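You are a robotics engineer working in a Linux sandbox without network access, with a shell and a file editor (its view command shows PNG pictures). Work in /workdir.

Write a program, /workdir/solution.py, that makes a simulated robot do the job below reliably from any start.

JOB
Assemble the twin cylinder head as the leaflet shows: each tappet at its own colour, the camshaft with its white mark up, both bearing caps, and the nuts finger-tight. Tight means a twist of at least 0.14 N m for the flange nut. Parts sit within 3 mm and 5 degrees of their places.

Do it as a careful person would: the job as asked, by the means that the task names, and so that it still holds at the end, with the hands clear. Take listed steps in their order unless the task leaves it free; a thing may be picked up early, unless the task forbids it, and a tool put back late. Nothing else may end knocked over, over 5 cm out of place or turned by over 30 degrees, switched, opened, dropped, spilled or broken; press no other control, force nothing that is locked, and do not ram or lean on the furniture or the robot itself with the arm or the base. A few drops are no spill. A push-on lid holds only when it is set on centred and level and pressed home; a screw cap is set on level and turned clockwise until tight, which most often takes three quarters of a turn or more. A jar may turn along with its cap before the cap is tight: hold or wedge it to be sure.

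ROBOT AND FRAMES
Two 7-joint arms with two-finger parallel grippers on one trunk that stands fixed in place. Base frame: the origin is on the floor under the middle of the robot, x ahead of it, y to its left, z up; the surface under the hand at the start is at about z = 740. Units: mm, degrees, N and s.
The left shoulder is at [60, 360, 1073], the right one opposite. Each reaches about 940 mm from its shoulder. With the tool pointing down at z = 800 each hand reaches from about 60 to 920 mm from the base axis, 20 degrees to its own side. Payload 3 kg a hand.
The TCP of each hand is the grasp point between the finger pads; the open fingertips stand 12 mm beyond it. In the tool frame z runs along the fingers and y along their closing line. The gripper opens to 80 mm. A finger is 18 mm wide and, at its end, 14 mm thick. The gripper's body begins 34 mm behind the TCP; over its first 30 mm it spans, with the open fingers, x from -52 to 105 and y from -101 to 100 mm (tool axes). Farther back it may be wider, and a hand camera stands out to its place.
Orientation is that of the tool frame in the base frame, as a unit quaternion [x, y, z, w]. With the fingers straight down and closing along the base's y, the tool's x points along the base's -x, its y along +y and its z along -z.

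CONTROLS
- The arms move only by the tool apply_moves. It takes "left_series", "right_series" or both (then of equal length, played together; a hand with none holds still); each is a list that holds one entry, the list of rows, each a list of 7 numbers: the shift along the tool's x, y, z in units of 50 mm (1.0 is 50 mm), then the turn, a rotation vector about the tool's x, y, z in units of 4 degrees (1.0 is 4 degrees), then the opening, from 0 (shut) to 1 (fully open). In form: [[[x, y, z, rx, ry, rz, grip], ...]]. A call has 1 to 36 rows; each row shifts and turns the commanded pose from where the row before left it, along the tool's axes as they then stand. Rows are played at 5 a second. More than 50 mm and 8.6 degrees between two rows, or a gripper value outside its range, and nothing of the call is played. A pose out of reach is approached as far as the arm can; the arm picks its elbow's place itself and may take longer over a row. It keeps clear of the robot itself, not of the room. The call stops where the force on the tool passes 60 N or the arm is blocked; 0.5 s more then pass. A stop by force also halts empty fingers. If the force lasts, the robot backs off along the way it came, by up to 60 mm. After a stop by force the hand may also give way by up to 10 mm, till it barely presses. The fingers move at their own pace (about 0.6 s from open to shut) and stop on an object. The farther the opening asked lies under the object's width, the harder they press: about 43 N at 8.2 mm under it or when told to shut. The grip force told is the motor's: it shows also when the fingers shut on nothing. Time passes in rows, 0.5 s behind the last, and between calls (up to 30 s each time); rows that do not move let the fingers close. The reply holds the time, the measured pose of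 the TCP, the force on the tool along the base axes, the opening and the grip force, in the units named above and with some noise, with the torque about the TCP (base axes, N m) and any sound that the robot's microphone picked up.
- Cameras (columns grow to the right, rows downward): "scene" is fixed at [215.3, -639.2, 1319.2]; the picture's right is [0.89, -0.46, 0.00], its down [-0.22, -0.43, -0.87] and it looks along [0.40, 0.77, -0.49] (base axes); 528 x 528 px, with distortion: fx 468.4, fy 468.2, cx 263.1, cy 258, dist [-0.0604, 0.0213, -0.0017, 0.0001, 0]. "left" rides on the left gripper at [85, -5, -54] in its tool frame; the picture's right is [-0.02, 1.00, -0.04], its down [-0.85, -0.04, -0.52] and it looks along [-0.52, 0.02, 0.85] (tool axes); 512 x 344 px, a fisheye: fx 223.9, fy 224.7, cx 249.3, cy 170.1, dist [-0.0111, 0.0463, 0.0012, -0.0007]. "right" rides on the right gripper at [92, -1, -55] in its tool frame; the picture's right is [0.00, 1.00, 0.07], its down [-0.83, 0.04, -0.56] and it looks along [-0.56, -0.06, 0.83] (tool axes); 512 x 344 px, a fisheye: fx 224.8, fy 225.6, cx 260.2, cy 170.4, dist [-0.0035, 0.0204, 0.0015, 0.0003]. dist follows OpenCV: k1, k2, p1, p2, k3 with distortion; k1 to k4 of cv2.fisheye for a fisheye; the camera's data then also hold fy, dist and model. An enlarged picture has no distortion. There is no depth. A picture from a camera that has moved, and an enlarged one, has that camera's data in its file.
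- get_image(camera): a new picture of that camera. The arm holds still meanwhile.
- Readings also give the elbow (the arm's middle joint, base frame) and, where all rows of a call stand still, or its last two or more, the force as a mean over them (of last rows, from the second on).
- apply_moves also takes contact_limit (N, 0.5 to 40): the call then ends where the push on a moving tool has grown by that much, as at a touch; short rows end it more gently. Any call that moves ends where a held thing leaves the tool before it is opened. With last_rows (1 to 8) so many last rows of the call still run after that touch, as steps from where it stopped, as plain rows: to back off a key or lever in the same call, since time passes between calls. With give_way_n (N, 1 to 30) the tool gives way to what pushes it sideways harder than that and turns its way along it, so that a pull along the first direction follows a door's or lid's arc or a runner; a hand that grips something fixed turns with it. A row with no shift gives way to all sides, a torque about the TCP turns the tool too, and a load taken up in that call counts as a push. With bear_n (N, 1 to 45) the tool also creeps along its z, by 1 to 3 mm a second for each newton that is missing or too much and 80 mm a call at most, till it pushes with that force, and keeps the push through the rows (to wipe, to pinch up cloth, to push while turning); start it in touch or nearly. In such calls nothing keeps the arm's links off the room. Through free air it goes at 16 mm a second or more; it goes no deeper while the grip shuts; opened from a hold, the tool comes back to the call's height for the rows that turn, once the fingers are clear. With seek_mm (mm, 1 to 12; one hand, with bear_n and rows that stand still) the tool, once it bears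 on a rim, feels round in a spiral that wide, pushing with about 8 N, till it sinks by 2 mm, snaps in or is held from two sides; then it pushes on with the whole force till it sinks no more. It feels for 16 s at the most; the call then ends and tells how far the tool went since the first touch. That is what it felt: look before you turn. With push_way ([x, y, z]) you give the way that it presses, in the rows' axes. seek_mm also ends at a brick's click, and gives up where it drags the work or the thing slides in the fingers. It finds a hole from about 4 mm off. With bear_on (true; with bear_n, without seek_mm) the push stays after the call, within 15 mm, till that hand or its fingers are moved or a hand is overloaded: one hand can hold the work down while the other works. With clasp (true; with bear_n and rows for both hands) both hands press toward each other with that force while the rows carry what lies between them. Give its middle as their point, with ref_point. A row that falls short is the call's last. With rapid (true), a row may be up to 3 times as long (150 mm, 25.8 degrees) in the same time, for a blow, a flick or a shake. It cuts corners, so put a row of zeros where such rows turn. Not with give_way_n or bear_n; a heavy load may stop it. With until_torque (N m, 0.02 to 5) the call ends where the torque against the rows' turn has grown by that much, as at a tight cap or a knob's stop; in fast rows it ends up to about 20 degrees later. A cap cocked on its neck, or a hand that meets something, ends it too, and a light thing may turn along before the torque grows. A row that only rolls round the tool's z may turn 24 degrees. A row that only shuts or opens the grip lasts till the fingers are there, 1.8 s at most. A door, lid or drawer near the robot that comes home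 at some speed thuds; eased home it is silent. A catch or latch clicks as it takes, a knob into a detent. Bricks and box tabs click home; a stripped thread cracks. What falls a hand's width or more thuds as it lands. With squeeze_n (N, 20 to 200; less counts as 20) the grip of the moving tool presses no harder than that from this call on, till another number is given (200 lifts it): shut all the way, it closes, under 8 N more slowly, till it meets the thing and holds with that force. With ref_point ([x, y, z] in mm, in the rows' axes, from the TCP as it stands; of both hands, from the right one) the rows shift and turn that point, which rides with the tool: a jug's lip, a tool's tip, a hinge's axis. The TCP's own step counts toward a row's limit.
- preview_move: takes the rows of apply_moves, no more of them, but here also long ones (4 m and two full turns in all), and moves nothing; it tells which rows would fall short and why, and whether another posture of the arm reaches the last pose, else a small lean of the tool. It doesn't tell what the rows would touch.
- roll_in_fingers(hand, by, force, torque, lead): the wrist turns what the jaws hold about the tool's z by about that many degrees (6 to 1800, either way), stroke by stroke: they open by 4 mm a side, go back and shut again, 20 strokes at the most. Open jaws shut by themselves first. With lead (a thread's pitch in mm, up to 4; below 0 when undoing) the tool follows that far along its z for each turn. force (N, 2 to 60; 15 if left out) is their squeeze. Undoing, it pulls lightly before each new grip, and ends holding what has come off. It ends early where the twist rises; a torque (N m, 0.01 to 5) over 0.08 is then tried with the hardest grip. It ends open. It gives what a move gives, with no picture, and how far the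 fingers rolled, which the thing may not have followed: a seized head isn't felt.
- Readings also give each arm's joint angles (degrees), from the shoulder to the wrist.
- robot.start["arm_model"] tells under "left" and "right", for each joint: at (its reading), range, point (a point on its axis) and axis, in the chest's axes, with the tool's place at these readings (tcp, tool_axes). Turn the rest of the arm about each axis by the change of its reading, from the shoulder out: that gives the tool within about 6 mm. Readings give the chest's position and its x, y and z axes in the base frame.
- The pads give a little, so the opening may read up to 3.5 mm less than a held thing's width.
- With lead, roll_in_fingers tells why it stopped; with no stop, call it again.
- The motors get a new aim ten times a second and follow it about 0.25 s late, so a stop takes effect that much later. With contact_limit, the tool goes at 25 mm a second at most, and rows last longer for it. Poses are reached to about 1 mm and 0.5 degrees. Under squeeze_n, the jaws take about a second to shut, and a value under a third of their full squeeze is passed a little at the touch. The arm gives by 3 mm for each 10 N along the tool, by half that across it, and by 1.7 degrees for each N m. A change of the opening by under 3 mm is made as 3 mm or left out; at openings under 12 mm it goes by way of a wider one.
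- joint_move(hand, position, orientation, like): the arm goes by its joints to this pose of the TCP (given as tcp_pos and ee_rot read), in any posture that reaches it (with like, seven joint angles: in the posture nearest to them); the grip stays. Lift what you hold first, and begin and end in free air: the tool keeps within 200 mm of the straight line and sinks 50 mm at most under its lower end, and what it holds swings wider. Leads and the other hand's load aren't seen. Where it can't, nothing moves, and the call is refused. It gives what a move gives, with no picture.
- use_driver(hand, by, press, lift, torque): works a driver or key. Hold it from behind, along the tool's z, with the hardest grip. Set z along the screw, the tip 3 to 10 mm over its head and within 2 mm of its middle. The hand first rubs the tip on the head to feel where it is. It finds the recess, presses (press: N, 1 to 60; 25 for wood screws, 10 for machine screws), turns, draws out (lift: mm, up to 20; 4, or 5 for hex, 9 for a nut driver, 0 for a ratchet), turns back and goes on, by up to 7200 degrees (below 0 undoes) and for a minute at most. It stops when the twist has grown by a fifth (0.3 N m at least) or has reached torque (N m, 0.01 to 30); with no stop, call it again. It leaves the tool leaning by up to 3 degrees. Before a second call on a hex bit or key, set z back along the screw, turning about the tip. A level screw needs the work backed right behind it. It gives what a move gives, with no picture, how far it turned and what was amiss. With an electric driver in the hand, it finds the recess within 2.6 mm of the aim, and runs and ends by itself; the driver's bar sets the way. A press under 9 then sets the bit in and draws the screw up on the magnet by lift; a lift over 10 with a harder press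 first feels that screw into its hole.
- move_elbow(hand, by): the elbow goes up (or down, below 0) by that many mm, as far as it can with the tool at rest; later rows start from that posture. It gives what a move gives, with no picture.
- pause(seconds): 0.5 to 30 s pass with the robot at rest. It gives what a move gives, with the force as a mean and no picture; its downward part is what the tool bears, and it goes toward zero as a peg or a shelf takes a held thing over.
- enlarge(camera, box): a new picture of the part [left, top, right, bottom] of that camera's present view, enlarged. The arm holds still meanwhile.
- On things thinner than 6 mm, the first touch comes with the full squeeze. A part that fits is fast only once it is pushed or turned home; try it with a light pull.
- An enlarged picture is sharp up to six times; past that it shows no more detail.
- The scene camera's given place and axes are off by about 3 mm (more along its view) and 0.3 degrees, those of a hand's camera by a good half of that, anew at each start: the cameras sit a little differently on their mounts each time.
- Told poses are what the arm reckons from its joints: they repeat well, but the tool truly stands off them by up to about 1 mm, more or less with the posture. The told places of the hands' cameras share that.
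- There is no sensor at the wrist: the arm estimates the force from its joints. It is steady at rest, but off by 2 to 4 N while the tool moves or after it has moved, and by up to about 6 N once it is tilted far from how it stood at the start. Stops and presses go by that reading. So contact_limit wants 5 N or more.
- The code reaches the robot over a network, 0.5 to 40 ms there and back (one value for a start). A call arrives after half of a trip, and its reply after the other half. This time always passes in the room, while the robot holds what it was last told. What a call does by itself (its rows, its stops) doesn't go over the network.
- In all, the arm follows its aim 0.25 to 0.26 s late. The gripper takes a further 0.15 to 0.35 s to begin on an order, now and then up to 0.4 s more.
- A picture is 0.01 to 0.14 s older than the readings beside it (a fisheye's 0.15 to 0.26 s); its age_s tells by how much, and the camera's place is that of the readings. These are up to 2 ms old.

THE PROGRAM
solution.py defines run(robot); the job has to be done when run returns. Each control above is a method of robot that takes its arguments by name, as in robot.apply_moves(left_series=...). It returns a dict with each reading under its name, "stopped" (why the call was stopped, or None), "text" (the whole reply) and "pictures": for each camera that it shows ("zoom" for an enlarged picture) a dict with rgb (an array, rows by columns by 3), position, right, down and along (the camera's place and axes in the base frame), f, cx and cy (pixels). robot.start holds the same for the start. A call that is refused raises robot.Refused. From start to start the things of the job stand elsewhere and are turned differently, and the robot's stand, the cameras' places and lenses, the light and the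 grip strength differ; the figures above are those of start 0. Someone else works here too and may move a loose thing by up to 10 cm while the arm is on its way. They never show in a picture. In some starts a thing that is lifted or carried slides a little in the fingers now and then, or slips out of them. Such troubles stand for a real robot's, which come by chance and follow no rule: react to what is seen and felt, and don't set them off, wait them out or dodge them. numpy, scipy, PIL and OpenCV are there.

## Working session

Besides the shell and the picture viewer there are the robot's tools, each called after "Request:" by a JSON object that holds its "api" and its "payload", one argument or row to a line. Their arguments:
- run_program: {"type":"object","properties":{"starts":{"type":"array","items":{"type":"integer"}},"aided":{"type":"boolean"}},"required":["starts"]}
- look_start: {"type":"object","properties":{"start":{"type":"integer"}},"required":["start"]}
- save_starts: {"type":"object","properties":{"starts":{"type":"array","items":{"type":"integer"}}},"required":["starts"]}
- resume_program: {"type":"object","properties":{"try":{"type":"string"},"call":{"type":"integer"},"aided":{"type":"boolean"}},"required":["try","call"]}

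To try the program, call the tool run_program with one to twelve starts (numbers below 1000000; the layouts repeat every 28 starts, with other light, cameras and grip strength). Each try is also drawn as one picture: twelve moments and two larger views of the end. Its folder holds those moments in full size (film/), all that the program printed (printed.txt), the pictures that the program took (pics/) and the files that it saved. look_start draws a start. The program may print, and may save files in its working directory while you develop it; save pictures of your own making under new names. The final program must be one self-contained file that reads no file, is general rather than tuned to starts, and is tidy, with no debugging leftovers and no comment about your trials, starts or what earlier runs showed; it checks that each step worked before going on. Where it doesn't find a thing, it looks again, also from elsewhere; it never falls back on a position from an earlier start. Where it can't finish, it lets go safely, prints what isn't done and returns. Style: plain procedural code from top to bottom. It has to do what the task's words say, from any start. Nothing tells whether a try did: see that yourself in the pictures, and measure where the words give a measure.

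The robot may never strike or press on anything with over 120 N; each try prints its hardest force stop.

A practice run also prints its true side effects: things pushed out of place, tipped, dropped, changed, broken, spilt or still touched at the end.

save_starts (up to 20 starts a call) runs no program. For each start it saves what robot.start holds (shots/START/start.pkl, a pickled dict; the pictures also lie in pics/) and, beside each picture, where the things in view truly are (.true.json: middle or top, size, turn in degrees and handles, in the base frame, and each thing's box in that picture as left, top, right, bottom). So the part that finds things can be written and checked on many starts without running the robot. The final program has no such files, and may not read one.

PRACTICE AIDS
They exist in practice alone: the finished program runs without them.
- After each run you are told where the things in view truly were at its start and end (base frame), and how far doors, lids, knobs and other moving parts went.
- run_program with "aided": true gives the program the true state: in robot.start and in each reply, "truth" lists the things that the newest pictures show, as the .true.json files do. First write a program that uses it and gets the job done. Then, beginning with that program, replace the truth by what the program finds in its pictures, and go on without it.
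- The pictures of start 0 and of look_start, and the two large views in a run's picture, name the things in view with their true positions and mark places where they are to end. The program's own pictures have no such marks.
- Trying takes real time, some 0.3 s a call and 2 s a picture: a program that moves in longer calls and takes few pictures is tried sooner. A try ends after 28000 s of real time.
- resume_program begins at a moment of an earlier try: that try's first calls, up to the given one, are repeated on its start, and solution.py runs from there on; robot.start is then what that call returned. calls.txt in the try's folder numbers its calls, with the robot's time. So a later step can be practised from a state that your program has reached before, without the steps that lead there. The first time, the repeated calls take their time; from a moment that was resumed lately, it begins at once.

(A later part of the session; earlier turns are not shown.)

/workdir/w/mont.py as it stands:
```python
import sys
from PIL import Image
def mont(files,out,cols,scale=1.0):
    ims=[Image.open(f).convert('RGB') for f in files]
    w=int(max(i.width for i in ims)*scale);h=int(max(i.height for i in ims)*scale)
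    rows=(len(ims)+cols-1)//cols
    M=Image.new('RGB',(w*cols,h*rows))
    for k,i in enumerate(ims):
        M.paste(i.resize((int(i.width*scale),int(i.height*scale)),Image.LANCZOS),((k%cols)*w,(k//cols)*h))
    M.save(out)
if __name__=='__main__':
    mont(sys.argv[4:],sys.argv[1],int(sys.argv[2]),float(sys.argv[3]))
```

```bash
cd /workdir; ls; ls src w runs; cat src/a_geometry.py; cat src/b_models.py
```

```text
pics
runs
shots
solution.py
src
start0
w
runs:
002_start1
003_start1
005_start2
005_start4
006_start1
007_start1
008_start1
009_start1
010_start1
011_start0
011_start1
011_start10
011_start11
011_start2
011_start3
011_start4
011_start5
011_start6
011_start7
011_start8
011_start9

src:
a_geometry.py
b_models.py
c_vision.py

w:
base.py
base2.py
cal.pkl
dev.py
m.png
m2.png
mont.py
t1.py
t2.py
t3.py
t4.py
t5.py
truth.py
"""Assemble the twin cylinder head: tappets, camshaft, bearing caps, nuts.

Things are found by laying the edges of small solid models over the pictures of
the hand cameras. Lengths are in mm, angles in degrees, poses are 4 x 4 matrices.
"""
import itertools

import cv2
import numpy as np
from scipy import ndimage
from scipy.spatial import ConvexHull
from scipy.spatial.transform import Rotation

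# ---------------------------------------------------------------- geometry

UP = np.array([0.0, 0.0, 1.0])


def unit(v):
    return v / (np.linalg.norm(v, axis=-1, keepdims=True) + 1e-12)


def wrap(angle, period=360):
    return (angle + period / 2) % period - period / 2


def frame(position=(0, 0, 0), yaw=0, pitch=0, roll=0):
    pose = np.eye(4)
    pose[:3, :3] = Rotation.from_euler("ZYX", [yaw, pitch, roll], degrees=True).as_matrix()
    pose[:3, 3] = position
    return pose


def apply(pose, points):
    return np.asarray(points, float) @ pose[:3, :3].T + pose[:3, 3]


def inverse(pose):
    return np.linalg.inv(pose)


def shifted(pose, by):
    pose = pose.copy()
    pose[:3, 3] += by
    return pose


def heading(pose):
    return np.degrees(np.arctan2(pose[1, 0], pose[0, 0]))


def angle_between(a, b):
    return np.degrees(np.arccos(np.clip(unit(a) @ unit(b), -1, 1)))


def turn_between(a, b):
    return np.degrees(np.arccos(np.clip((np.sum(a[:3, :3] * b[:3, :3]) - 1) / 2, -1, 1)))


def distance(a, b):
    return np.linalg.norm(a[:3, 3] - b[:3, 3])


# ---------------------------------------------------------------- models
# Sizes are nominal; the scale of the whole set is measured on the head.
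# The head's frame lies on the table: x runs from the red to the blue bore,
# y away from the colour patches.

COLOURS = ("red", "yellow", "green", "blue")
BORE_X = (-60, -20, 20, 60)
SADDLE_X, STUD_Y = 95, 28
FLOOR_Z, RIM_Z, BORE_Z, SADDLE_Z, STUD_Z = 77.5, 90, 92, 117.5, 151
TAPPET_HEIGHT, CAP_HEIGHT, NUT_HEIGHT = 26, 18, 14


def ring(radius, z, x=0, y=0, count=32, phase=0):
    a = np.radians(phase + np.arange(count) * 360 / count)
    return np.c_[x + radius * np.cos(a), y + radius * np.sin(a), np.full(count, z)]


def lathe(profile, x=0, y=0, count=32):
    return np.vstack([ring(radius, z, x, y, count) for radius, z in profile])


def block(xs, ys, zs):
    return np.array(list(itertools.product(xs, ys, zs)), float)


def line_samples(a, b, step, normals, crisp, darker=(0, 0, 0), sunk=0):
    """Rows of: point, tangent, two face normals, way to the darker side, crisp, sunk."""
    a, b = np.array(a, float), np.array(b, float)
    count = max(1, round(np.linalg.norm(b - a) / step))
    return [np.r_[a + (b - a) * (i + 0.5) / count, unit(b - a), normals[0], normals[1],
                  darker, crisp, sunk] for i in range(count)]


def marking(corners, normal, step, dark=0, sunk=0, closed=True):
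    """An outline on a face; dark is 1 if its inside is darker and -1 if it is lighter."""
    corners = np.array(corners, float)
    rows = []
    for a, b in zip(corners, np.roll(corners, -1, 0)[:None if closed else -1]):
        inward = corners.mean(0) - (a + b) / 2
        rows += line_samples(a, b, step, (normal, normal), 1, dark * unit(inward), sunk)
    return rows


def build(clouds, step, markings=(), plain=()):
    """A model of convex solids; the plain ones only hide things and give no edges."""
    rows, solids = list(markings), []
    for index, cloud in enumerate(list(clouds) + list(plain)):
        hull = ConvexHull(cloud)
        solids.append({"planes": np.unique(hull.equations.round(4), axis=0),
                       "corners": cloud[hull.vertices]})
        if index >= len(clouds):
            continue
        for face, others in enumerate(hull.neighbors):
            for k, other in enumerate(others):
                normals = hull.equations[[face, other], :3]
                a, b = cloud[np.delete(hull.simplices[face], k)]
                bend = normals[0] @ normals[1]
                if face < other and bend < 0.9995:
                    rows += line_samples(a, b, step, normals, bend < 0.85)
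    return {"solids": solids, "edges": np.array(rows),
            "corners": np.vstack([solid["corners"] for solid in solids])}


def scaled(model, scale):
    edges = model["edges"].copy()
    edges[:, :3] *= scale
    solids = [{"planes": solid["planes"] * [1, 1, 1, scale], "corners": solid["corners"] * scale}
              for solid in model["solids"]]
    return {"solids": solids, "edges": edges, "corners": model["corners"] * scale}


def tappet_model():
    top = TAPPET_HEIGHT / 2
    body = lathe([(13.8, -top), (15, 1.2 - top), (15, top - 0.6), (14.4, top)])
    return build([body], 3, marking(ring(13, top + 0.1), UP, 3))


def nut_model():
    top = NUT_HEIGHT / 2
    hexagon = np.vstack([lathe([(7.5, 1.5 - top), (7.5, top - 1)], count=6), ring(6.3, top, count=24)])
    flange = lathe([(8.75, -top), (8.75, 1 - top), (8, 1.6 - top)], count=24)
    holes = (marking(ring(4.25, top - 0.6, count=24), UP, 2, 1, 0.6)
             + marking(ring(4.25, 0.6 - top, count=24), -UP, 2, 1, 0.6))
    return build([hexagon, flange], 2, holes)


def cap_model():
    top = CAP_HEIGHT / 2
    profile = [(10, -top), (10, top - 1.4), (8.6, top)]
    bosses = [lathe(profile, y=y, count=24) for y in (-STUD_Y, STUD_Y)]
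    marks = []
    for y, side in itertools.product((-STUD_Y, STUD_Y), (-1, 1)):
        marks += marking(ring(4.5, side * (top - 1.5), y=y, count=20), side * UP, 3, 1, 1.5)
    a = np.radians(np.arange(0, 181, 15))
    for side in (-1, 1):
        across = np.array([side, 0.0, 0.0])
        arch = np.c_[np.full(len(a), side * 10), 12.3 * np.cos(a), 12.3 * np.sin(a) - top]
        marks += marking(arch, across, 3, closed=False)
        marks += line_samples((side * 10, -STUD_Y, top), (side * 10, STUD_Y, top), 3, (across, UP), 1)
        marks += line_samples((-10, side * 12.3, -top), (10, side * 12.3, -top), 3, (-UP, -UP), 1)
        for end in (-1, 1):
            marks += line_samples((side * 10, end * 12.3, -top), (side * 10, end * STUD_Y, -top),
                                  3, (across, -UP), 1)
    return build(bosses, 3, marks, [block((-10, 10), (-STUD_Y, STUD_Y), (-top, top))])


def camshaft_model():
    """x runs along the shaft, away from the disc; the white mark is up."""
    profiles = [[(10.5, -129), (10.5, 110.5), (9, 112)],
                [(19, -138), (21, -136), (21, -131), (19, -129)]]
    profiles += [[(12, x - 10), (12, x + 10)] for x in (-SADDLE_X, SADDLE_X)]
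    profiles += [[(13, x - 3), (15.5, x - 1.7), (15.5, x + 1.7), (13, x + 3)]
                 for x in (-SADDLE_X - 14.5, -SADDLE_X + 14.5)]
    clouds = [lathe(profile, count=24)[:, [2, 0, 1]] for profile in profiles]
    lobe = lathe([(1, -6.3), (1, 6.3)], count=24)[:, [2, 0, 1]] * [1, 14, 17.2] + [0, 0, 3.8]
    clouds += [apply(frame((x, 0, 0), roll=roll), lobe) for x, roll in zip(BORE_X, (75, -25, 25, -75))]
    mark = [(-138, -3, 21.6), (-129, -3, 21.6), (-129, 3, 21.6), (-138, 3, 21.6)]
    return build(clouds, 4, marking(mark, UP, 1.5, -1))


def rest_model():
    """The camshaft's wooden rest."""
    clouds = [block((-106, 106), (-22, 22), (0, 6))]
    for x, side in itertools.product((-SADDLE_X, SADDLE_X), (-1, 1)):
        section = [(0, 6), (22, 6), (22, 33), (16, 33), (0, 16)]
        clouds.append(np.array([(x + dx, side * y, z) for dx in (-8, 8) for y, z in section], float))
    return build(clouds, 5)


def head_model():
    marks, clouds = [], []
    plain = [block((-124, 124), (-82, 82), (0, 8)), block((-110, 110), (-60, 60), (8, FLOOR_Z)),
             block((-72, 72), (-80, 80), (50, 58))]
    for side in (-1, 1):
        plain += [block((-113, 113), (side * 55, side * 63), (FLOOR_Z, RIM_Z)),
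                  block((side * 106, side * 113), (-63, 63), (FLOOR_Z, RIM_Z))]
    for x in BORE_X:
        plain.append(lathe([(19.5, FLOOR_Z), (19.5, BORE_Z)], x, count=16))
        marks += marking(ring(19.5, BORE_Z, x), UP, 5, -1)
        marks += marking([(x - 11, -61, RIM_Z), (x - 11, -54.5, RIM_Z), (x + 11, -54.5, RIM_Z),
                          (x + 11, -61, RIM_Z)], UP, 2.5, closed=False)
    for x, y in itertools.product((-77, 0, 77), (-42.5, 42.5)):
        marks += marking(ring(4.2, FLOOR_Z + 1, x, y, 20), UP, 3, 1)
    for x, side in itertools.product((-SADDLE_X, SADDLE_X), (-1, 1)):
        clouds += [block((x - 10, x + 10), (side * 12, side * 38), (FLOOR_Z, SADDLE_Z)),
                   lathe([(4, SADDLE_Z), (4, STUD_Z - 2), (2.5, STUD_Z)], x, side * STUD_Y, 16)]
        plain.append(block((x - 10, x + 10), (0, side * 13), (FLOOR_Z, SADDLE_Z - 12)))
    return build(clouds, 4, marks, plain)


def finger_model(gap):
    """Both fingers and the palm in the tool's frame, with the edges of the black pads."""
    front, back = np.array([1.0, 0, 0]), np.array([0, 0, -1.0])
    marks, plain = [], [block((-24, 24), (-101, 101), (-100, -34))]
    for side in (-1, 1):
        y = side * (gap / 2 + np.array([0, 7, 8.3, 14, 17, 25]))
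        plain += [block((-9, 9), y[[0, 3]], (-5, 12)),
                  np.vstack([block((-9, 9), y[[1, 3]], (-5,)), block((-10, 10), y[[4, 5]], (-21,))]),
                  block((-10, 10), y[[3, 5]], (-34, -21))]
        marks += line_samples((9, y[2], -4), (9, y[2], 8), 0.7, (front, front), 1, (0, -side, 0))
        marks += line_samples((8, y[1], -5), (-7, y[1], -5), 1.5, (back, back), 1, (0, -side, 0), 0.3)
        marks += line_samples((9, y[0] + side, -5), (9, y[1] - side, -5), 0.4, (front, front), 1, back)
    return build([], 1, marks, plain)
```

```bash
cd /workdir; cat src/c_vision.py; cat w/dev.py; cat w/t5.py
```

```text
# ---------------------------------------------------------------- pictures and edges


def make_view(picture):
    view = {key: picture[key] for key in ("rgb", "f", "cx", "cy")}
    view["fy"] = picture.get("fy", picture["f"])
    view["fisheye"] = picture["dist"] if picture.get("model") == "fisheye" else None
    view["pose"] = np.eye(4)
    view["pose"][:3] = np.transpose([picture[key] for key in ("right", "down", "along", "position")])
    rgb = np.asarray(picture["rgb"], np.float32)
    view["log"] = np.log(rgb + 0.25 * float(np.median(rgb)) + 6)
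    view["screens"] = []
    return view


def project(view, points):
    p = (np.asarray(points, float) - view["pose"][:3, 3]) @ view["pose"][:3, :3]
    if view["fisheye"] is None:
        factor = 1 / np.maximum(p[..., 2], 1.0)
    else:
        radius = np.hypot(p[..., 0], p[..., 1]) + 1e-9
        theta = np.arctan2(radius, p[..., 2])
        factor = theta * np.polyval(np.r_[view["fisheye"][::-1], 1], np.minimum(theta, 1.6) ** 2) / radius
    return np.stack([view["cx"] + view["f"] * factor * p[..., 0],
                     view["cy"] + view["fy"] * factor * p[..., 1]], -1)


def in_picture(view, points, border=2):
    pixels = project(view, points)
    size = np.array(view["rgb"].shape[1::-1])
    return ((pixels >= border) & (pixels <= size - 1 - border)).all(-1)


def sample(view, points, image=None):
    """The picture's log colours at points of the room."""
    pixels = project(view, points).astype(np.float32)
    grid = pixels.reshape(pixels.shape[0], -1, 2)
    values = cv2.remap(view["log"] if image is None else image, grid, None, cv2.INTER_LINEAR,
                       borderMode=cv2.BORDER_REPLICATE)
    return values.reshape(pixels.shape[:-1] + (-1,))


def pixel_size(view, point):
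    """How many mm a pixel spans at this point."""
    across = unit(np.cross(point - view["pose"][:3, 3], view["pose"][:3, 1]))
    return 1 / np.linalg.norm(project(view, point + across) - project(view, point))


def hidden(model, points, eye, margin=0.0):
    """Which points the model hides from the eye, all in the model's frame."""
    result = np.zeros(len(points), bool)
    rays = unit(eye - points)
    for solid in model["solids"]:
        normals, offsets = solid["planes"][:, :3], solid["planes"][:, 3]
        rate = rays @ normals.T + 1e-9
        cross = -(points @ normals.T + offsets - margin) / rate
        enter = np.where(rate < 0, cross, 0).max(1)
        leave = np.where(rate > 0, cross, 1e9).min(1)
        result |= (np.maximum(enter, 0) < leave) & (enter < np.linalg.norm(eye - points, axis=1))
    return result


def in_sight(view, points):
    """Which points are in the picture and not behind the fingers or a known thing."""
    seen = in_picture(view, points)
    for model, pose in view["screens"]:
        back = inverse(pose)
        seen[seen] = ~hidden(model, apply(back, points[seen]), apply(back, view["pose"][:3, 3]))
    return seen


def visible_edges(model, pose, view, screened=True):
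    """Points on the edges that the view shows, their tangents, normals and polarity."""
    eye = view["pose"][:3, 3]
    local_eye = apply(inverse(pose), eye)
    rows = model["edges"]
    sight = unit(local_eye - rows[:, :3])
    first, second = (np.sum(rows[:, k:k + 3] * sight, 1) for k in (6, 9))
    outline = (first > 0) != (second > 0)
    rows = rows[outline | ((rows[:, 15] > 0) & (np.minimum(first, second) > 0.12))]
    lifted = rows[:, :3] + unit(rows[:, 6:9] + rows[:, 9:12]) * (0.15 + rows[:, 16:17])
    keep = ~hidden(model, lifted, local_eye)
    if screened:
        keep[keep] = in_sight(view, apply(pose, lifted[keep]))
    rows = rows[keep]
    points, tangents = apply(pose, rows[:, :3]), unit(rows[:, 3:6] @ pose[:3, :3].T)
    sight = unit(eye - points)
    normals = np.cross(tangents, sight)
    keep = np.linalg.norm(normals, axis=1) > 0.3
    normals = unit(normals)
    polarity = -np.sign(np.sum(rows[:, 12:15] @ pose[:3, :3].T * normals, 1).round(2))
    return points[keep], np.cross(sight, normals)[keep], normals[keep], polarity[keep]


def edge_peaks(model, pose, view, reach):
    """For each model edge point, the picture's edges across it: offsets and strengths."""
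    points, tangents, normals, polarity = visible_edges(model, pose, view)
    if len(points) < 3:
        return None
    pixel = pixel_size(view, points.mean(0))
    step = max(0.8 * pixel, reach / 24)
    half = int(np.ceil(reach / step)) + 3
    across = np.arange(-half, half + 1) * step
    along = np.arange(-2, 3) * step
    patch = sample(view, points[:, None, None] + across[:, None, None] * normals[:, None, None]
                   + along[:, None] * tangents[:, None, None])
    rise = ndimage.gaussian_filter1d(patch.mean(2), 1.2, 1, order=1, mode="nearest")
    slope = np.tensordot(patch, np.arange(-2, 3) / 10, (2, 0))
    askew = np.mean(ndimage.gaussian_filter1d(slope, 1.2, 1) ** 2, 2)
    size = np.sqrt(np.mean(rise ** 2, 2))
    strength = size ** 2 / (size ** 2 + 5 * askew + 0.018 ** 2) * (1 - 0.25 * np.exp(-size / 0.08))
    strength *= rise.mean(2) * polarity[:, None] >= 0
    before, here, after = size[:, :-2], size[:, 1:-1], size[:, 2:]
    strength = strength[:, 1:-1] * ((here > before) & (here >= after))
    offset = across[1:-1] + step * np.clip(
        0.5 * (after - before) / np.maximum(2 * here - before - after, 1e-6), -1, 1)
    best = np.argsort(-strength, 1)[:, :5]
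    return (points, normals, np.take_along_axis(offset, best, 1), np.take_along_axis(strength, best, 1),
            np.full(len(points), max(0.2, 0.7 * pixel)))


def fit(model, pose, views, slack, reaches=(3, 1.5), axes=np.eye(3), pivot=None):
    """Move the model onto the views' edges; gives the pose and how well it lies, 0 to 1.

    slack tells how far the pose may be off: three shifts and three turns along the
    given axes, and the relative scale.
    """
    slack = np.r_[slack[:3], np.radians(slack[3:6]), slack[6] if len(slack) > 6 else 0]
    total, score = np.zeros(7), 0.0
    for reach in reaches:
        found = [peaks for peaks in (edge_peaks(model, pose, view, reach) for view in views) if peaks]
        if not found:
            return pose, 0.0
        points, normals, offsets, strengths, floor = (np.concatenate(column) for column in zip(*found))
        centre = pose[:3, 3] if pivot is None else pivot
        arm = points - centre
        jacobian = np.c_[normals @ axes, np.cross(arm, normals) @ axes, np.sum(arm * normals, 1)] * slack
        change, index = np.zeros(7), np.arange(len(points))
        for width in reach * np.array([0.7, 0.5, 0.35, 0.25, 0.17, 0.12]):
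            width = np.maximum(width, floor)
            miss = offsets - (jacobian @ change)[:, None]
            likely = strengths * np.exp(-0.5 * (miss / width[:, None]) ** 2)
            best = likely.argmax(1)
            weighted = jacobian.T * (0.2 * likely[index, best] / width ** 2)
            change = np.linalg.solve(weighted @ jacobian + np.eye(7), weighted @ offsets[index, best] - total)
        miss = offsets - (jacobian @ change)[:, None]
        likely = strengths * np.exp(-0.5 * (miss / (1.5 * floor[:, None])) ** 2)
        score = likely.max(1).sum() / (len(points) + 5)
        total += change
        change = change * slack
        motion = np.eye(4)
        motion[:3, :3] = Rotation.from_rotvec(axes @ change[3:6]).as_matrix() * (1 + change[6])
        motion[:3, 3] = centre + axes @ change[:3] - motion[:3, :3] @ centre
        pose = motion @ pose
    return pose, score


import json,glob,numpy as np,cv2,sys
sys.path.insert(0,'/workdir/w')
from PIL import Image
from base import proj,Rot
np.set_printoptions(precision=2,suppress=True,linewidth=170)
def load(f):
    f=f.replace('.png','')
    p=json.load(open(f+'.json'))
    for k in('position','right','down','along','dist'):
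        if k in p:p[k]=np.array(p[k],float)
    p['rgb']=np.array(Image.open(f+'.png').convert('RGB'));p['file']=f
    return p
def loads(pat): return [load(f) for f in sorted(glob.glob(pat))]
def ray(p,uv):
    uv=np.asarray(uv,float)
    x=(uv[...,0]-p['cx'])/p['f'];y=(uv[...,1]-p['cy'])/p.get('fy',p['f'])
    d=x[...,None]*p['right']+y[...,None]*p['down']+p['along']
    return d/np.linalg.norm(d,axis=-1,keepdims=True)
def tri(obs):
    A=np.zeros((3,3));b=np.zeros(3)
    for p,uv in obs:
        d=ray(p,uv);M=np.eye(3)-np.outer(d,d);A+=M;b+=M@p['position']
    X=np.linalg.solve(A,b)
    return X,np.array([np.linalg.norm(proj(p,X)-uv) for p,uv in obs])
def rect(p,o,ex,ey,xr,yr,res):
    xs=np.arange(xr[0],xr[1],res);ys=np.arange(yr[0],yr[1],res)
    X=np.asarray(o)+xs[None,:,None]*np.asarray(ex)+ys[:,None,None]*np.asarray(ey)
    uv=proj(p,X).astype(np.float32)
    return cv2.remap(p['rgb'],uv[...,0],uv[...,1],cv2.INTER_CUBIC)
def grid(im,xr,yr,res,st=10):
    im=im.copy();o=im.copy()
    for x in np.arange(np.ceil(xr[0]/st)*st,xr[1],st):
        u=int(round((x-xr[0])/res));cv2.line(o,(u,0),(u,im.shape[0]),(0,255,255),1);cv2.putText(im,'%d'%x,(u+1,10),0,.35,(255,255,0));cv2.putText(o,'%d'%x,(u+1,10),0,.35,(255,255,0))
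    for y in np.arange(np.ceil(yr[0]/st)*st,yr[1],st):
        v=int(round((y-yr[0])/res));cv2.line(o,(0,v),(im.shape[1],v),(0,255,255),1);cv2.putText(im,'%d'%y,(0,v-1),0,.35,(255,255,0));cv2.putText(o,'%d'%y,(0,v-1),0,.35,(255,255,0))
    return cv2.addWeighted(im,.75,o,.25,0)
def tile(ims,cols,out,scale=1):
    ims=[np.dstack([i]*3) if i.ndim==2 else i for i in ims]
    if scale!=1: ims=[cv2.resize(i,None,fx=scale,fy=scale,interpolation=cv2.INTER_AREA if scale<1 else cv2.INTER_CUBIC) for i in ims]
    h=max(i.shape[0] for i in ims);w=max(i.shape[1] for i in ims)
    M=np.zeros((h*((len(ims)+cols-1)//cols),w*cols,3),np.uint8)
    for k,i in enumerate(ims): M[k//cols*h:k//cols*h+i.shape[0],k%cols*w:k%cols*w+i.shape[1]]=i
    Image.fromarray(M).save(out)
def logged(run,pat=''):
    L=json.load(open(run+'/log.json'));F=sorted(f for f in glob.glob(run+'/pics/*.png') if '/000_' not in f)
    out=[]
    for l,f in zip(L,F):
        if l['tag'].startswith(pat) if not pat.endswith('$') else l['tag']==pat[:-1]:
            p=load(f);p.update(l);out.append(p)
    assert len(L)==len(F),(len(L),len(F))
    return out
def src(*names):
    g={}
    for f in sorted(glob.glob('/workdir/src/*.py')):
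        exec(compile(open(f).read(),f,'exec'),g)
    return g
def draw(G,view,items,scale=1):
    im=cv2.resize(np.clip(view['rgb']*(100/max(30,np.median(view['rgb'].max(2))))if np.median(view['rgb'].max(2))<100 else view['rgb'],0,255).astype(np.uint8),None,fx=scale,fy=scale,interpolation=cv2.INTER_CUBIC if scale>=1 else cv2.INTER_AREA)
    for m,T in items:
        P,_,_,pol=G['visible_edges'](m,T,view)
        for (u,v),s in zip((G['project'](view,P)+.5)*scale-.5,pol):
            cv2.circle(im,(int(u*8),int(v*8)),8,(255,0,255) if s else (0,255,0),-1,cv2.LINE_AA,3)
    return im
def tool(p):
    T=np.eye(4);T[:3,:3]=Rot.from_quat(p['q']).as_matrix();T[:3,3]=p['p'];return T
from dev import *
import time,pickle
G=src();globals().update(G)
CAL={};A=[]
for s in range(12):
    P=logged(f'runs/011_start{s}')
    for h in('left','right'):
        Q=[p for p in P if p['h']==h]
        Ms=[inverse(tool(p))@make_view(p)['pose'] for p in Q]
        M=np.eye(4);M[:3,:3]=Rot.from_matrix([m[:3,:3] for m in Ms]).mean().as_matrix();M[:3,3]=np.mean([m[:3,3] for m in Ms],0)
        out=[]
        for p in Q:
            if p['tag'].startswith('fingers'):
                v=make_view(p);v['pose']=M
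                T,sc=fit(finger_model(p['gap']),np.eye(4),[v],(2,2,2,.05,.05,.05),(5,3,1.5,.8),pivot=M[:3,3])
                out.append((T,sc,p['gap']))
        print(s,h,M[:3,3].round(1),np.std([m[:3,3] for m in Ms],0),*[(T[:3,3].round(2),round(float(sc),2),g) for T,sc,g in out])
        CAL[s,h]=(M,out[0][0]);A.append(np.r_[out[0][0][:3,3],out[1][0][:3,3]])
A=np.array(A);print(A.mean(0),A.std(0),(A[:,:3]-A[:,3:]).std(0))
pickle.dump(CAL,open('w/cal.pkl','wb'))
```

```bash
cd /workdir; cat w/base.py; cat w/base2.py; tail -n 150 solution.py
```

```text
import numpy as np, cv2, time
from scipy.spatial.transform import Rotation as Rot
def proj(p,X):
    d=np.asarray(X,float)-p['position']
    c=np.stack([d@p['right'],d@p['down'],d@p['along']],-1)
    if p.get('model')=='fisheye':
        r=np.hypot(c[...,0],c[...,1])+1e-9
        t=np.arctan2(r,c[...,2]);k=p['dist'];s=t*(1+k[0]*t**2+k[1]*t**4+k[2]*t**6+k[3]*t**8)/r
        x,y=c[...,0]*s,c[...,1]*s
    else:
        x,y=c[...,0]/c[...,2],c[...,1]/c[...,2]
        if 'dist' in p:
            r2=x*x+y*y;k=p['dist'];s=1+k[0]*r2+k[1]*r2**2
            x,y=x*s+2*k[2]*x*y+k[3]*(r2+2*x*x),y*s+k[2]*(r2+2*y*y)+2*k[3]*x*y
    return np.stack([p['cx']+p['f']*x,p['cy']+p.get('fy',p['f'])*y],-1)
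S={}
def keep(r):
    S.update({k:v for k,v in r.items() if k not in('pictures',)});return r
def pose(h): return np.array(S[h+'_tcp_pos']),Rot.from_quat(S[h+'_ee_rot']).as_matrix()
def down(yaw=0,pitch=0,roll=0):
    return Rot.from_euler('ZYX',[yaw,pitch,roll],degrees=True).as_matrix()@np.diag([-1.,1,-1])
GRIP={'left':1,'right':1}
def rows_to(p0,R0,p,R,g,step=40,turn=8):
    rv=Rot.from_matrix(R0.T@R).as_rotvec()
    n=int(max(1,np.ceil(np.linalg.norm(p-p0)/step),np.ceil(np.degrees(np.linalg.norm(rv))/turn)))
    rows=[]
    for i in range(n):
        Ri=R0@Rot.from_rotvec(rv*i/n).as_matrix()
        rows.append([*(Ri.T@(p-p0)/n/50),*(np.degrees(rv)/n/4),g])
    return [[float(v) for v in r] for r in rows]
def go(robot,h,p,R=None,g=None,step=40,still=0,**kw):
    p0,R0=pose(h);p=np.asarray(p,float)
    if R is None:R=R0
    if g is not None: GRIP[h]=g/80
    rows=rows_to(p0,R0,p,R,GRIP[h],step)+[[0,0,0,0,0,0,GRIP[h]]]*still
    for i in range(0,len(rows),36):
        r=keep(robot.apply_moves(**{h+'_series':[rows[i:i+36]]},**kw))
        if r['stopped']:break
    q,Q=pose(h)
    if r["stopped"] or np.linalg.norm(q-p)>3 or S.get("verbose"): print(f"t={S['time_s']} {h} to {p.round(1)} err {(q-p).round(1)} rot {np.degrees(Rot.from_matrix(Q@R.T).as_rotvec()).round(2)} F {S[h+'_contact_force']} gap {S[h+'_finger_gap']} {S[h+'_finger_force']} stop {r['stopped']}")
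    return r
def zoom(robot,cam,pic,X,rad):
    X=np.asarray(X,float)
    d=np.random.RandomState(0).randn(200,3);d/=np.linalg.norm(d,axis=1)[:,None]
    uv=proj(pic,X+d*rad);H,W=pic['rgb'].shape[:2]
    lo=np.clip(uv.min(0),0,[W-9,H-9]);hi=np.clip(uv.max(0),lo+8,[W,H])
    r=robot.enlarge(camera=cam,box=[int(v) for v in (*lo,*hi)])
    return r['pictures']['zoom']
def look(robot,h,X,rad):
    pic=robot.get_image(camera=h)['pictures'][h]
    return zoom(robot,h,pic,X,rad)
def fine(robot,h,p,R,g=None,n=4):
    for i in range(n):
        go(robot,h,p,R,g,still=2)
        q,Q=pose(h)
        if np.linalg.norm(q-p)<.25 and np.degrees(Rot.from_matrix(Q@R.T).magnitude())<.2:break
def grip(robot,h,g,**kw):
    GRIP[h]=g/80
    r=keep(robot.apply_moves(**{h+'_series':[[[0,0,0,0,0,0,g/80]]*3]},**kw))
    if S.get("verbose"): print("grip",g,S[h+'_finger_gap'],S[h+'_finger_force'],S[h+'_tcp_pos'],S[h+'_contact_force'],r['stopped'])
def extra(r,h):
    print('   >>',' | '.join(l for l in r['text'].split('\n') if not l.startswith(('chest','left' if h=='right' else 'right',h+'_elbow'))))
import json
LOG=[]
Z=np.array([0,0,1.])
SH={'left':np.array([60,360.]),'right':np.array([60,-360.])}
def yaw_of(R): return np.degrees(np.arctan2(-R[0,1],R[1,1]))
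def azim(h,p): d=np.asarray(p)[:2]-SH[h];return np.degrees(np.arctan2(d[1],d[0]))
def near(y,ref,per): return ref+(y-ref+per/2)%per-per/2
def snap(robot,h,tag,box=None,X=None,rad=None):
    if X is not None:
        p,R=pose(h);m=MOUNT[h];pic=dict(m['pic'],position=p+R@m['p'],right=R@m['R'][0],down=R@m['R'][1],along=R@m['R'][2])
        d=np.random.RandomState(0).randn(200,3);d/=np.linalg.norm(d,axis=1)[:,None]
        uv=proj(pic,np.asarray(X)+d*rad)
        lo=np.clip(uv.min(0),0,[503,335]);hi=np.clip(uv.max(0),lo+8,[512,344]);box=[int(v) for v in(*lo,*hi)]
    r=robot.enlarge(camera=h,box=box) if box else robot.get_image(camera=h)
    S['truth']=r['truth']
    LOG.append(dict(tag=tag,h=h,truth=r['truth'],p=S[h+'_tcp_pos'],q=S[h+'_ee_rot'],gap=S[h+'_finger_gap'],X=None if X is None else list(map(float,X))))
    json.dump(LOG,open('log.json','w'))
MOUNT={}
def mounts(robot):
    for h in SH:
        pic=robot.start['pictures'][h];p,R=pose(h)
        MOUNT[h]=dict(pic=pic,p=R.T@(pic['position']-p),R=np.array([pic['right'],pic['down'],pic['along']])@R)
import numpy as np, cv2, time
from scipy.spatial.transform import Rotation as Rot
def proj(p,X):
    d=np.asarray(X,float)-p['position']
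    c=np.stack([d@p['right'],d@p['down'],d@p['along']],-1)
    if p.get('model')=='fisheye':
        r=np.hypot(c[...,0],c[...,1])+1e-9
        t=np.arctan2(r,c[...,2]);k=p['dist'];s=t*(1+k[0]*t**2+k[1]*t**4+k[2]*t**6+k[3]*t**8)/r
        x,y=c[...,0]*s,c[...,1]*s
    else:
        x,y=c[...,0]/c[...,2],c[...,1]/c[...,2]
        if 'dist' in p:
            r2=x*x+y*y;k=p['dist'];s=1+k[0]*r2+k[1]*r2**2
            x,y=x*s+2*k[2]*x*y+k[3]*(r2+2*x*x),y*s+k[2]*(r2+2*y*y)+2*k[3]*x*y
    return np.stack([p['cx']+p['f']*x,p['cy']+p.get('fy',p['f'])*y],-1)
S={}
def keep(r):
    S.update({k:v for k,v in r.items() if k not in('pictures',)});return r
def pose(h): return np.array(S[h+'_tcp_pos']),Rot.from_quat(S[h+'_ee_rot']).as_matrix()
def down(yaw=0,pitch=0,roll=0):
    return Rot.from_euler('ZYX',[yaw,pitch,roll],degrees=True).as_matrix()@np.diag([-1.,1,-1])
GRIP={'left':1,'right':1}
def rows_to(p0,R0,p,R,g,step=40,turn=8):
    rv=Rot.from_matrix(R0.T@R).as_rotvec()
    n=int(max(1,np.ceil(np.linalg.norm(p-p0)/step),np.ceil(np.degrees(np.linalg.norm(rv))/turn)))
    rows=[]
    for i in range(n):
        Ri=R0@Rot.from_rotvec(rv*i/n).as_matrix()
        rows.append([*(Ri.T@(p-p0)/n/50),*(np.degrees(rv)/n/4),g])
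    return [[float(v) for v in r] for r in rows]
def go(robot,h,p,R=None,g=None,step=40,still=0,**kw):
    p0,R0=pose(h);p=np.asarray(p,float)
    if R is None:R=R0
    if g is not None: GRIP[h]=g/80
    rows=rows_to(p0,R0,p,R,GRIP[h],step)+[[0,0,0,0,0,0,GRIP[h]]]*still
    for i in range(0,len(rows),36):
        r=keep(robot.apply_moves(**{h+'_series':[rows[i:i+36]]},**kw))
        if r['stopped']:break
    q,Q=pose(h)
    if r["stopped"] or np.linalg.norm(q-p)>3 or S.get("verbose"): print(f"t={S['time_s']} {h} to {p.round(1)} err {(q-p).round(1)} rot {np.degrees(Rot.from_matrix(Q@R.T).as_rotvec()).round(2)} F {S[h+'_contact_force']} gap {S[h+'_finger_gap']} {S[h+'_finger_force']} stop {r['stopped']}")
    return r
def zoom(robot,cam,pic,X,rad):
    X=np.asarray(X,float)
    d=np.random.RandomState(0).randn(200,3);d/=np.linalg.norm(d,axis=1)[:,None]
    uv=proj(pic,X+d*rad);H,W=pic['rgb'].shape[:2]
    lo=np.clip(uv.min(0),0,[W-9,H-9]);hi=np.clip(uv.max(0),lo+8,[W,H])
    r=robot.enlarge(camera=cam,box=[int(v) for v in (*lo,*hi)])
    return r['pictures']['zoom']
def look(robot,h,X,rad):
    pic=robot.get_image(camera=h)['pictures'][h]
    return zoom(robot,h,pic,X,rad)
def fine(robot,h,p,R,g=None,n=4):
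    for i in range(n):
        go(robot,h,p,R,g,still=2)
        q,Q=pose(h)
        if np.linalg.norm(q-p)<.25 and np.degrees(Rot.from_matrix(Q@R.T).magnitude())<.2:break
def grip(robot,h,g,**kw):
    GRIP[h]=g/80
    r=keep(robot.apply_moves(**{h+'_series':[[[0,0,0,0,0,0,g/80]]*3]},**kw))
    if S.get("verbose"): print("grip",g,S[h+'_finger_gap'],S[h+'_finger_force'],S[h+'_tcp_pos'],S[h+'_contact_force'],r['stopped'])
def extra(r,h):
    print('   >>',' | '.join(l for l in r['text'].split('\n') if not l.startswith(('chest','left' if h=='right' else 'right',h+'_elbow'))))
import json
LOG=[]
Z=np.array([0,0,1.])
SH={'left':np.array([60,360.]),'right':np.array([60,-360.])}
def yaw_of(R): return np.degrees(np.arctan2(-R[0,1],R[1,1]))
def azim(h,p): d=np.asarray(p)[:2]-SH[h];return np.degrees(np.arctan2(d[1],d[0]))
def near(y,ref,per): return ref+(y-ref+per/2)%per-per/2
def snap(robot,h,tag,box=None,X=None,rad=None):
    if X is not None:
        p,R=pose(h);m=MOUNT[h];pic=dict(m['pic'],position=p+R@m['p'],right=R@m['R'][0],down=R@m['R'][1],along=R@m['R'][2])
        d=np.random.RandomState(0).randn(200,3);d/=np.linalg.norm(d,axis=1)[:,None]
        uv=proj(pic,np.asarray(X)+d*rad)
        lo=np.clip(uv.min(0),0,[503,335]);hi=np.clip(uv.max(0),lo+8,[512,344]);box=[int(v) for v in(*lo,*hi)]
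    r=robot.enlarge(camera=h,box=box) if box else robot.get_image(camera=h)
    S['truth']=r['truth']
    LOG.append(dict(tag=tag,h=h,truth=r['truth'],p=S[h+'_tcp_pos'],q=S[h+'_ee_rot'],gap=S[h+'_finger_gap'],X=None if X is None else list(map(float,X))))
    json.dump(LOG,open('log.json','w'))
MOUNT={}
def mounts(robot):
    for h in SH:
        pic=robot.start['pictures'][h];p,R=pose(h)
        MOUNT[h]=dict(pic=pic,p=R.T@(pic['position']-p),R=np.array([pic['right'],pic['down'],pic['along']])@R)
def run(robot):
    keep(robot.start);mounts(robot)
    T=[t for t in robot.start['truth'] if t['name']!='leaflet'];tab=min(t['foot_top_z'][0] for t in T if 'cam' not in t['name'])
    cam=[t for t in T if t['name']=='camshaft'][0];hy=near(cam['yaw'],-90,180)
    H=np.array([cam['centre'][0],cam['centre'][1],tab])+Rot.from_euler('z',hy,degrees=True).apply([12,180,85])
    park=lambda h:go(robot,h,[330,SH[h][1]*1.45,1120],down(),g=80)
    def cur(name,c):
        L=[t for t in S['truth'] if t['name']==name]
        return min(L,key=lambda t:np.linalg.norm(np.array(t['centre'])-c)) if L else None
    park('right')
    ys=np.array([420,140,-140,-420])
    for h in SH:
        for y in ys[ys*SH[h][1]>0]:
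            go(robot,h,[550,y,1110],down(0,15),g=80,still=2)
            snap(robot,h,'survey');snap(robot,h,'surveyz',[116,0,396,280])
            for t in T:
                if ys[np.argmin(abs(ys-t['centre'][1]))]==y: snap(robot,h,'far '+t['name'],X=t['centre'],rad=150 if 'cam' in t['name'] else 55)
        grip(robot,h,30);robot.pause(seconds=.5);snap(robot,h,'fingers',X=pose(h)[0],rad=36)
        grip(robot,h,0);robot.pause(seconds=.5);snap(robot,h,'fingers0',X=pose(h)[0],rad=22)
        if np.linalg.norm(H[:2]-SH[h])<740:
            for yaw,pitch,z in ((hy+90,10,190),(hy+10,0,140),(hy+170,0,140),(hy+90,0,130)):
                if abs(yaw-azim(h,H))>112: continue
                go(robot,h,H+Z*z,down(yaw,pitch),g=80,still=2);snap(robot,h,'head',X=H,rad=115)
        park(h)
    last=None
    for t in T:
        c=np.array(t['centre']);h=min(SH,key=lambda h:np.linalg.norm(c[:2]-SH[h]));name=t['name'];kind=name.split()[-1]
        if last and last!=h: park(last)
        last=h
        def yw(t): return {'tappet':hy+90,'nut':near(t['yaw'],hy+90,60),'cap':near(t['yaw']+90,azim(h,c),180),'camshaft':near(t['yaw'],azim(h,c),180)}[kind]
        R=down(yw(t))
        if np.linalg.norm(c[:2]-SH[h])>790: continue
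        go(robot,h,[c[0],c[1],tab+215],R,g=50);go(robot,h,c+Z*60,R,still=2)
        rad={'tappet':28,'nut':18,'cap':48,'camshaft':100}[kind]
        snap(robot,h,'hover '+name,X=c,rad=rad)
        snap(robot,h,'wide');t=cur(name,c)
        if t is None or np.linalg.norm(np.array(t['centre'])-c)>4:
            print('MOVED',name,c,t and (t['centre'],t['yaw'],t['tilt']))
            go(robot,h,[c[0],c[1],tab+215],R);continue
        q=c+np.array([[x,y,0] for x in(-50,0,100) for y in(-100,0,100) if x==0 or y==0])@R.T;q=Rot.from_euler('z',-hy,degrees=True).apply(q-H)
        if ((abs(q[:,0])<140)&(abs(q[:,1])<(70 if kind=='camshaft' else 95))).any() or t['tilt']>3 or (kind=='tappet' and np.linalg.norm(c-cam['centre'])<120):
            go(robot,h,[c[0],c[1],tab+215],R);continue
        g=np.array([c[0],c[1],c[2]+1 if kind=='camshaft' else t['foot_top_z'][1]+2])
        go(robot,h,g,R,step=15,contact_limit=15);t=cur(name,c)
        if np.linalg.norm(np.array(t['centre'])-c)>4: print('MOVED LATE',name,c,t)
        grip(robot,h,0);gap=S[h+'_finger_gap']
        t=cur(name,c);off=np.array(t['centre'])-pose(h)[0];y0=t['yaw'];t0=t['tilt']
        side=(SH[h]-c[:2]);side=np.array([side[1],-side[0],0])/np.linalg.norm(side)*90
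        top=np.array([c[0],c[1],tab+215])
        for k,p in enumerate((g+Z*40,top,top+side,top-side,top,g+Z*30)):
            r=go(robot,h,p,R,step=25)
            u=cur(name,pose(h)[0]+off);o=np.array(u['centre'])-pose(h)[0]
            if np.linalg.norm(o-off)>2.2 or abs(near(u['yaw'],y0,360)-y0)>2 or abs(u['tilt']-t0)>2 or r['stopped']:
                print('EVENT',name,'leg',k,'h',round(pose(h)[0][2]-g[2]),'d',((o-off)@R).round(1),'yaw',u['yaw']-y0,'tilt',u['tilt'],'gap',gap,S[h+'_finger_gap'],r['text'].split('chest axes')[1].split('\n')[1:]);off,y0,t0=o,u['yaw'],u['tilt']
                keep(robot.pause(seconds=2));snap(robot,h,'event')
                print('   now',[(t['centre'],t['yaw'],t['tilt']) for t in S['truth'] if t['name']==name],'from',c,S[h+'_finger_gap'])
                if S[h+'_finger_gap']<3: break
            if k==2: snap(robot,h,'held '+name,X=pose(h)[0]+off,rad=rad)
        else:
            go(robot,h,g,R,step=10,contact_limit=15)
        grip(robot,h,50);go(robot,h,top,R)
```

```bash
cd /workdir; ls start0/pics; ls runs/006_start1/pics runs/008_start1/pics | head -80; python3 w/mont.py w/m.png 3 1 runs/006_start1/pics/*zoom.png
```

```text
000_left.json
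000_left.png
000_right.json
000_right.png
000_scene.json
000_scene.png
runs/006_start1/pics:
000_left.json
000_left.png
000_right.json
000_right.png
000_scene.json
000_scene.png
003_left.json
003_left.png
004_zoom.json
004_zoom.png
007_left.json
007_left.png
008_zoom.json
008_zoom.png
010_left.json
010_left.png
011_zoom.json
011_zoom.png
013_left.json
013_left.png
014_zoom.json
014_zoom.png
017_left.json
017_left.png
018_zoom.json
018_zoom.png
020_left.json
020_left.png
021_zoom.json
021_zoom.png

runs/008_start1/pics:
000_left.json
000_left.png
000_right.json
000_right.png
000_scene.json
000_scene.png
016_left.json
016_left.png
017_zoom.json
017_zoom.png
024_left.json
024_left.png
025_zoom.json
025_zoom.png
027_zoom.json
027_zoom.png
044_left.json
044_left.png
045_zoom.json
045_zoom.png
052_left.json
052_left.png
053_zoom.json
053_zoom.png
056_zoom.json
056_zoom.png
073_left.json
073_left.png
074_zoom.json
074_zoom.png
081_left.json
081_left.png
082_zoom.json
082_zoom.png
085_zoom.json
085_zoom.png
102_left.json
102_left.png
103_zoom.json
103_zoom.png
110_left.json
110_left.png
111_zoom.json
111_zoom.png
113_zoom.json
113_zoom.png
117_scene.json
```

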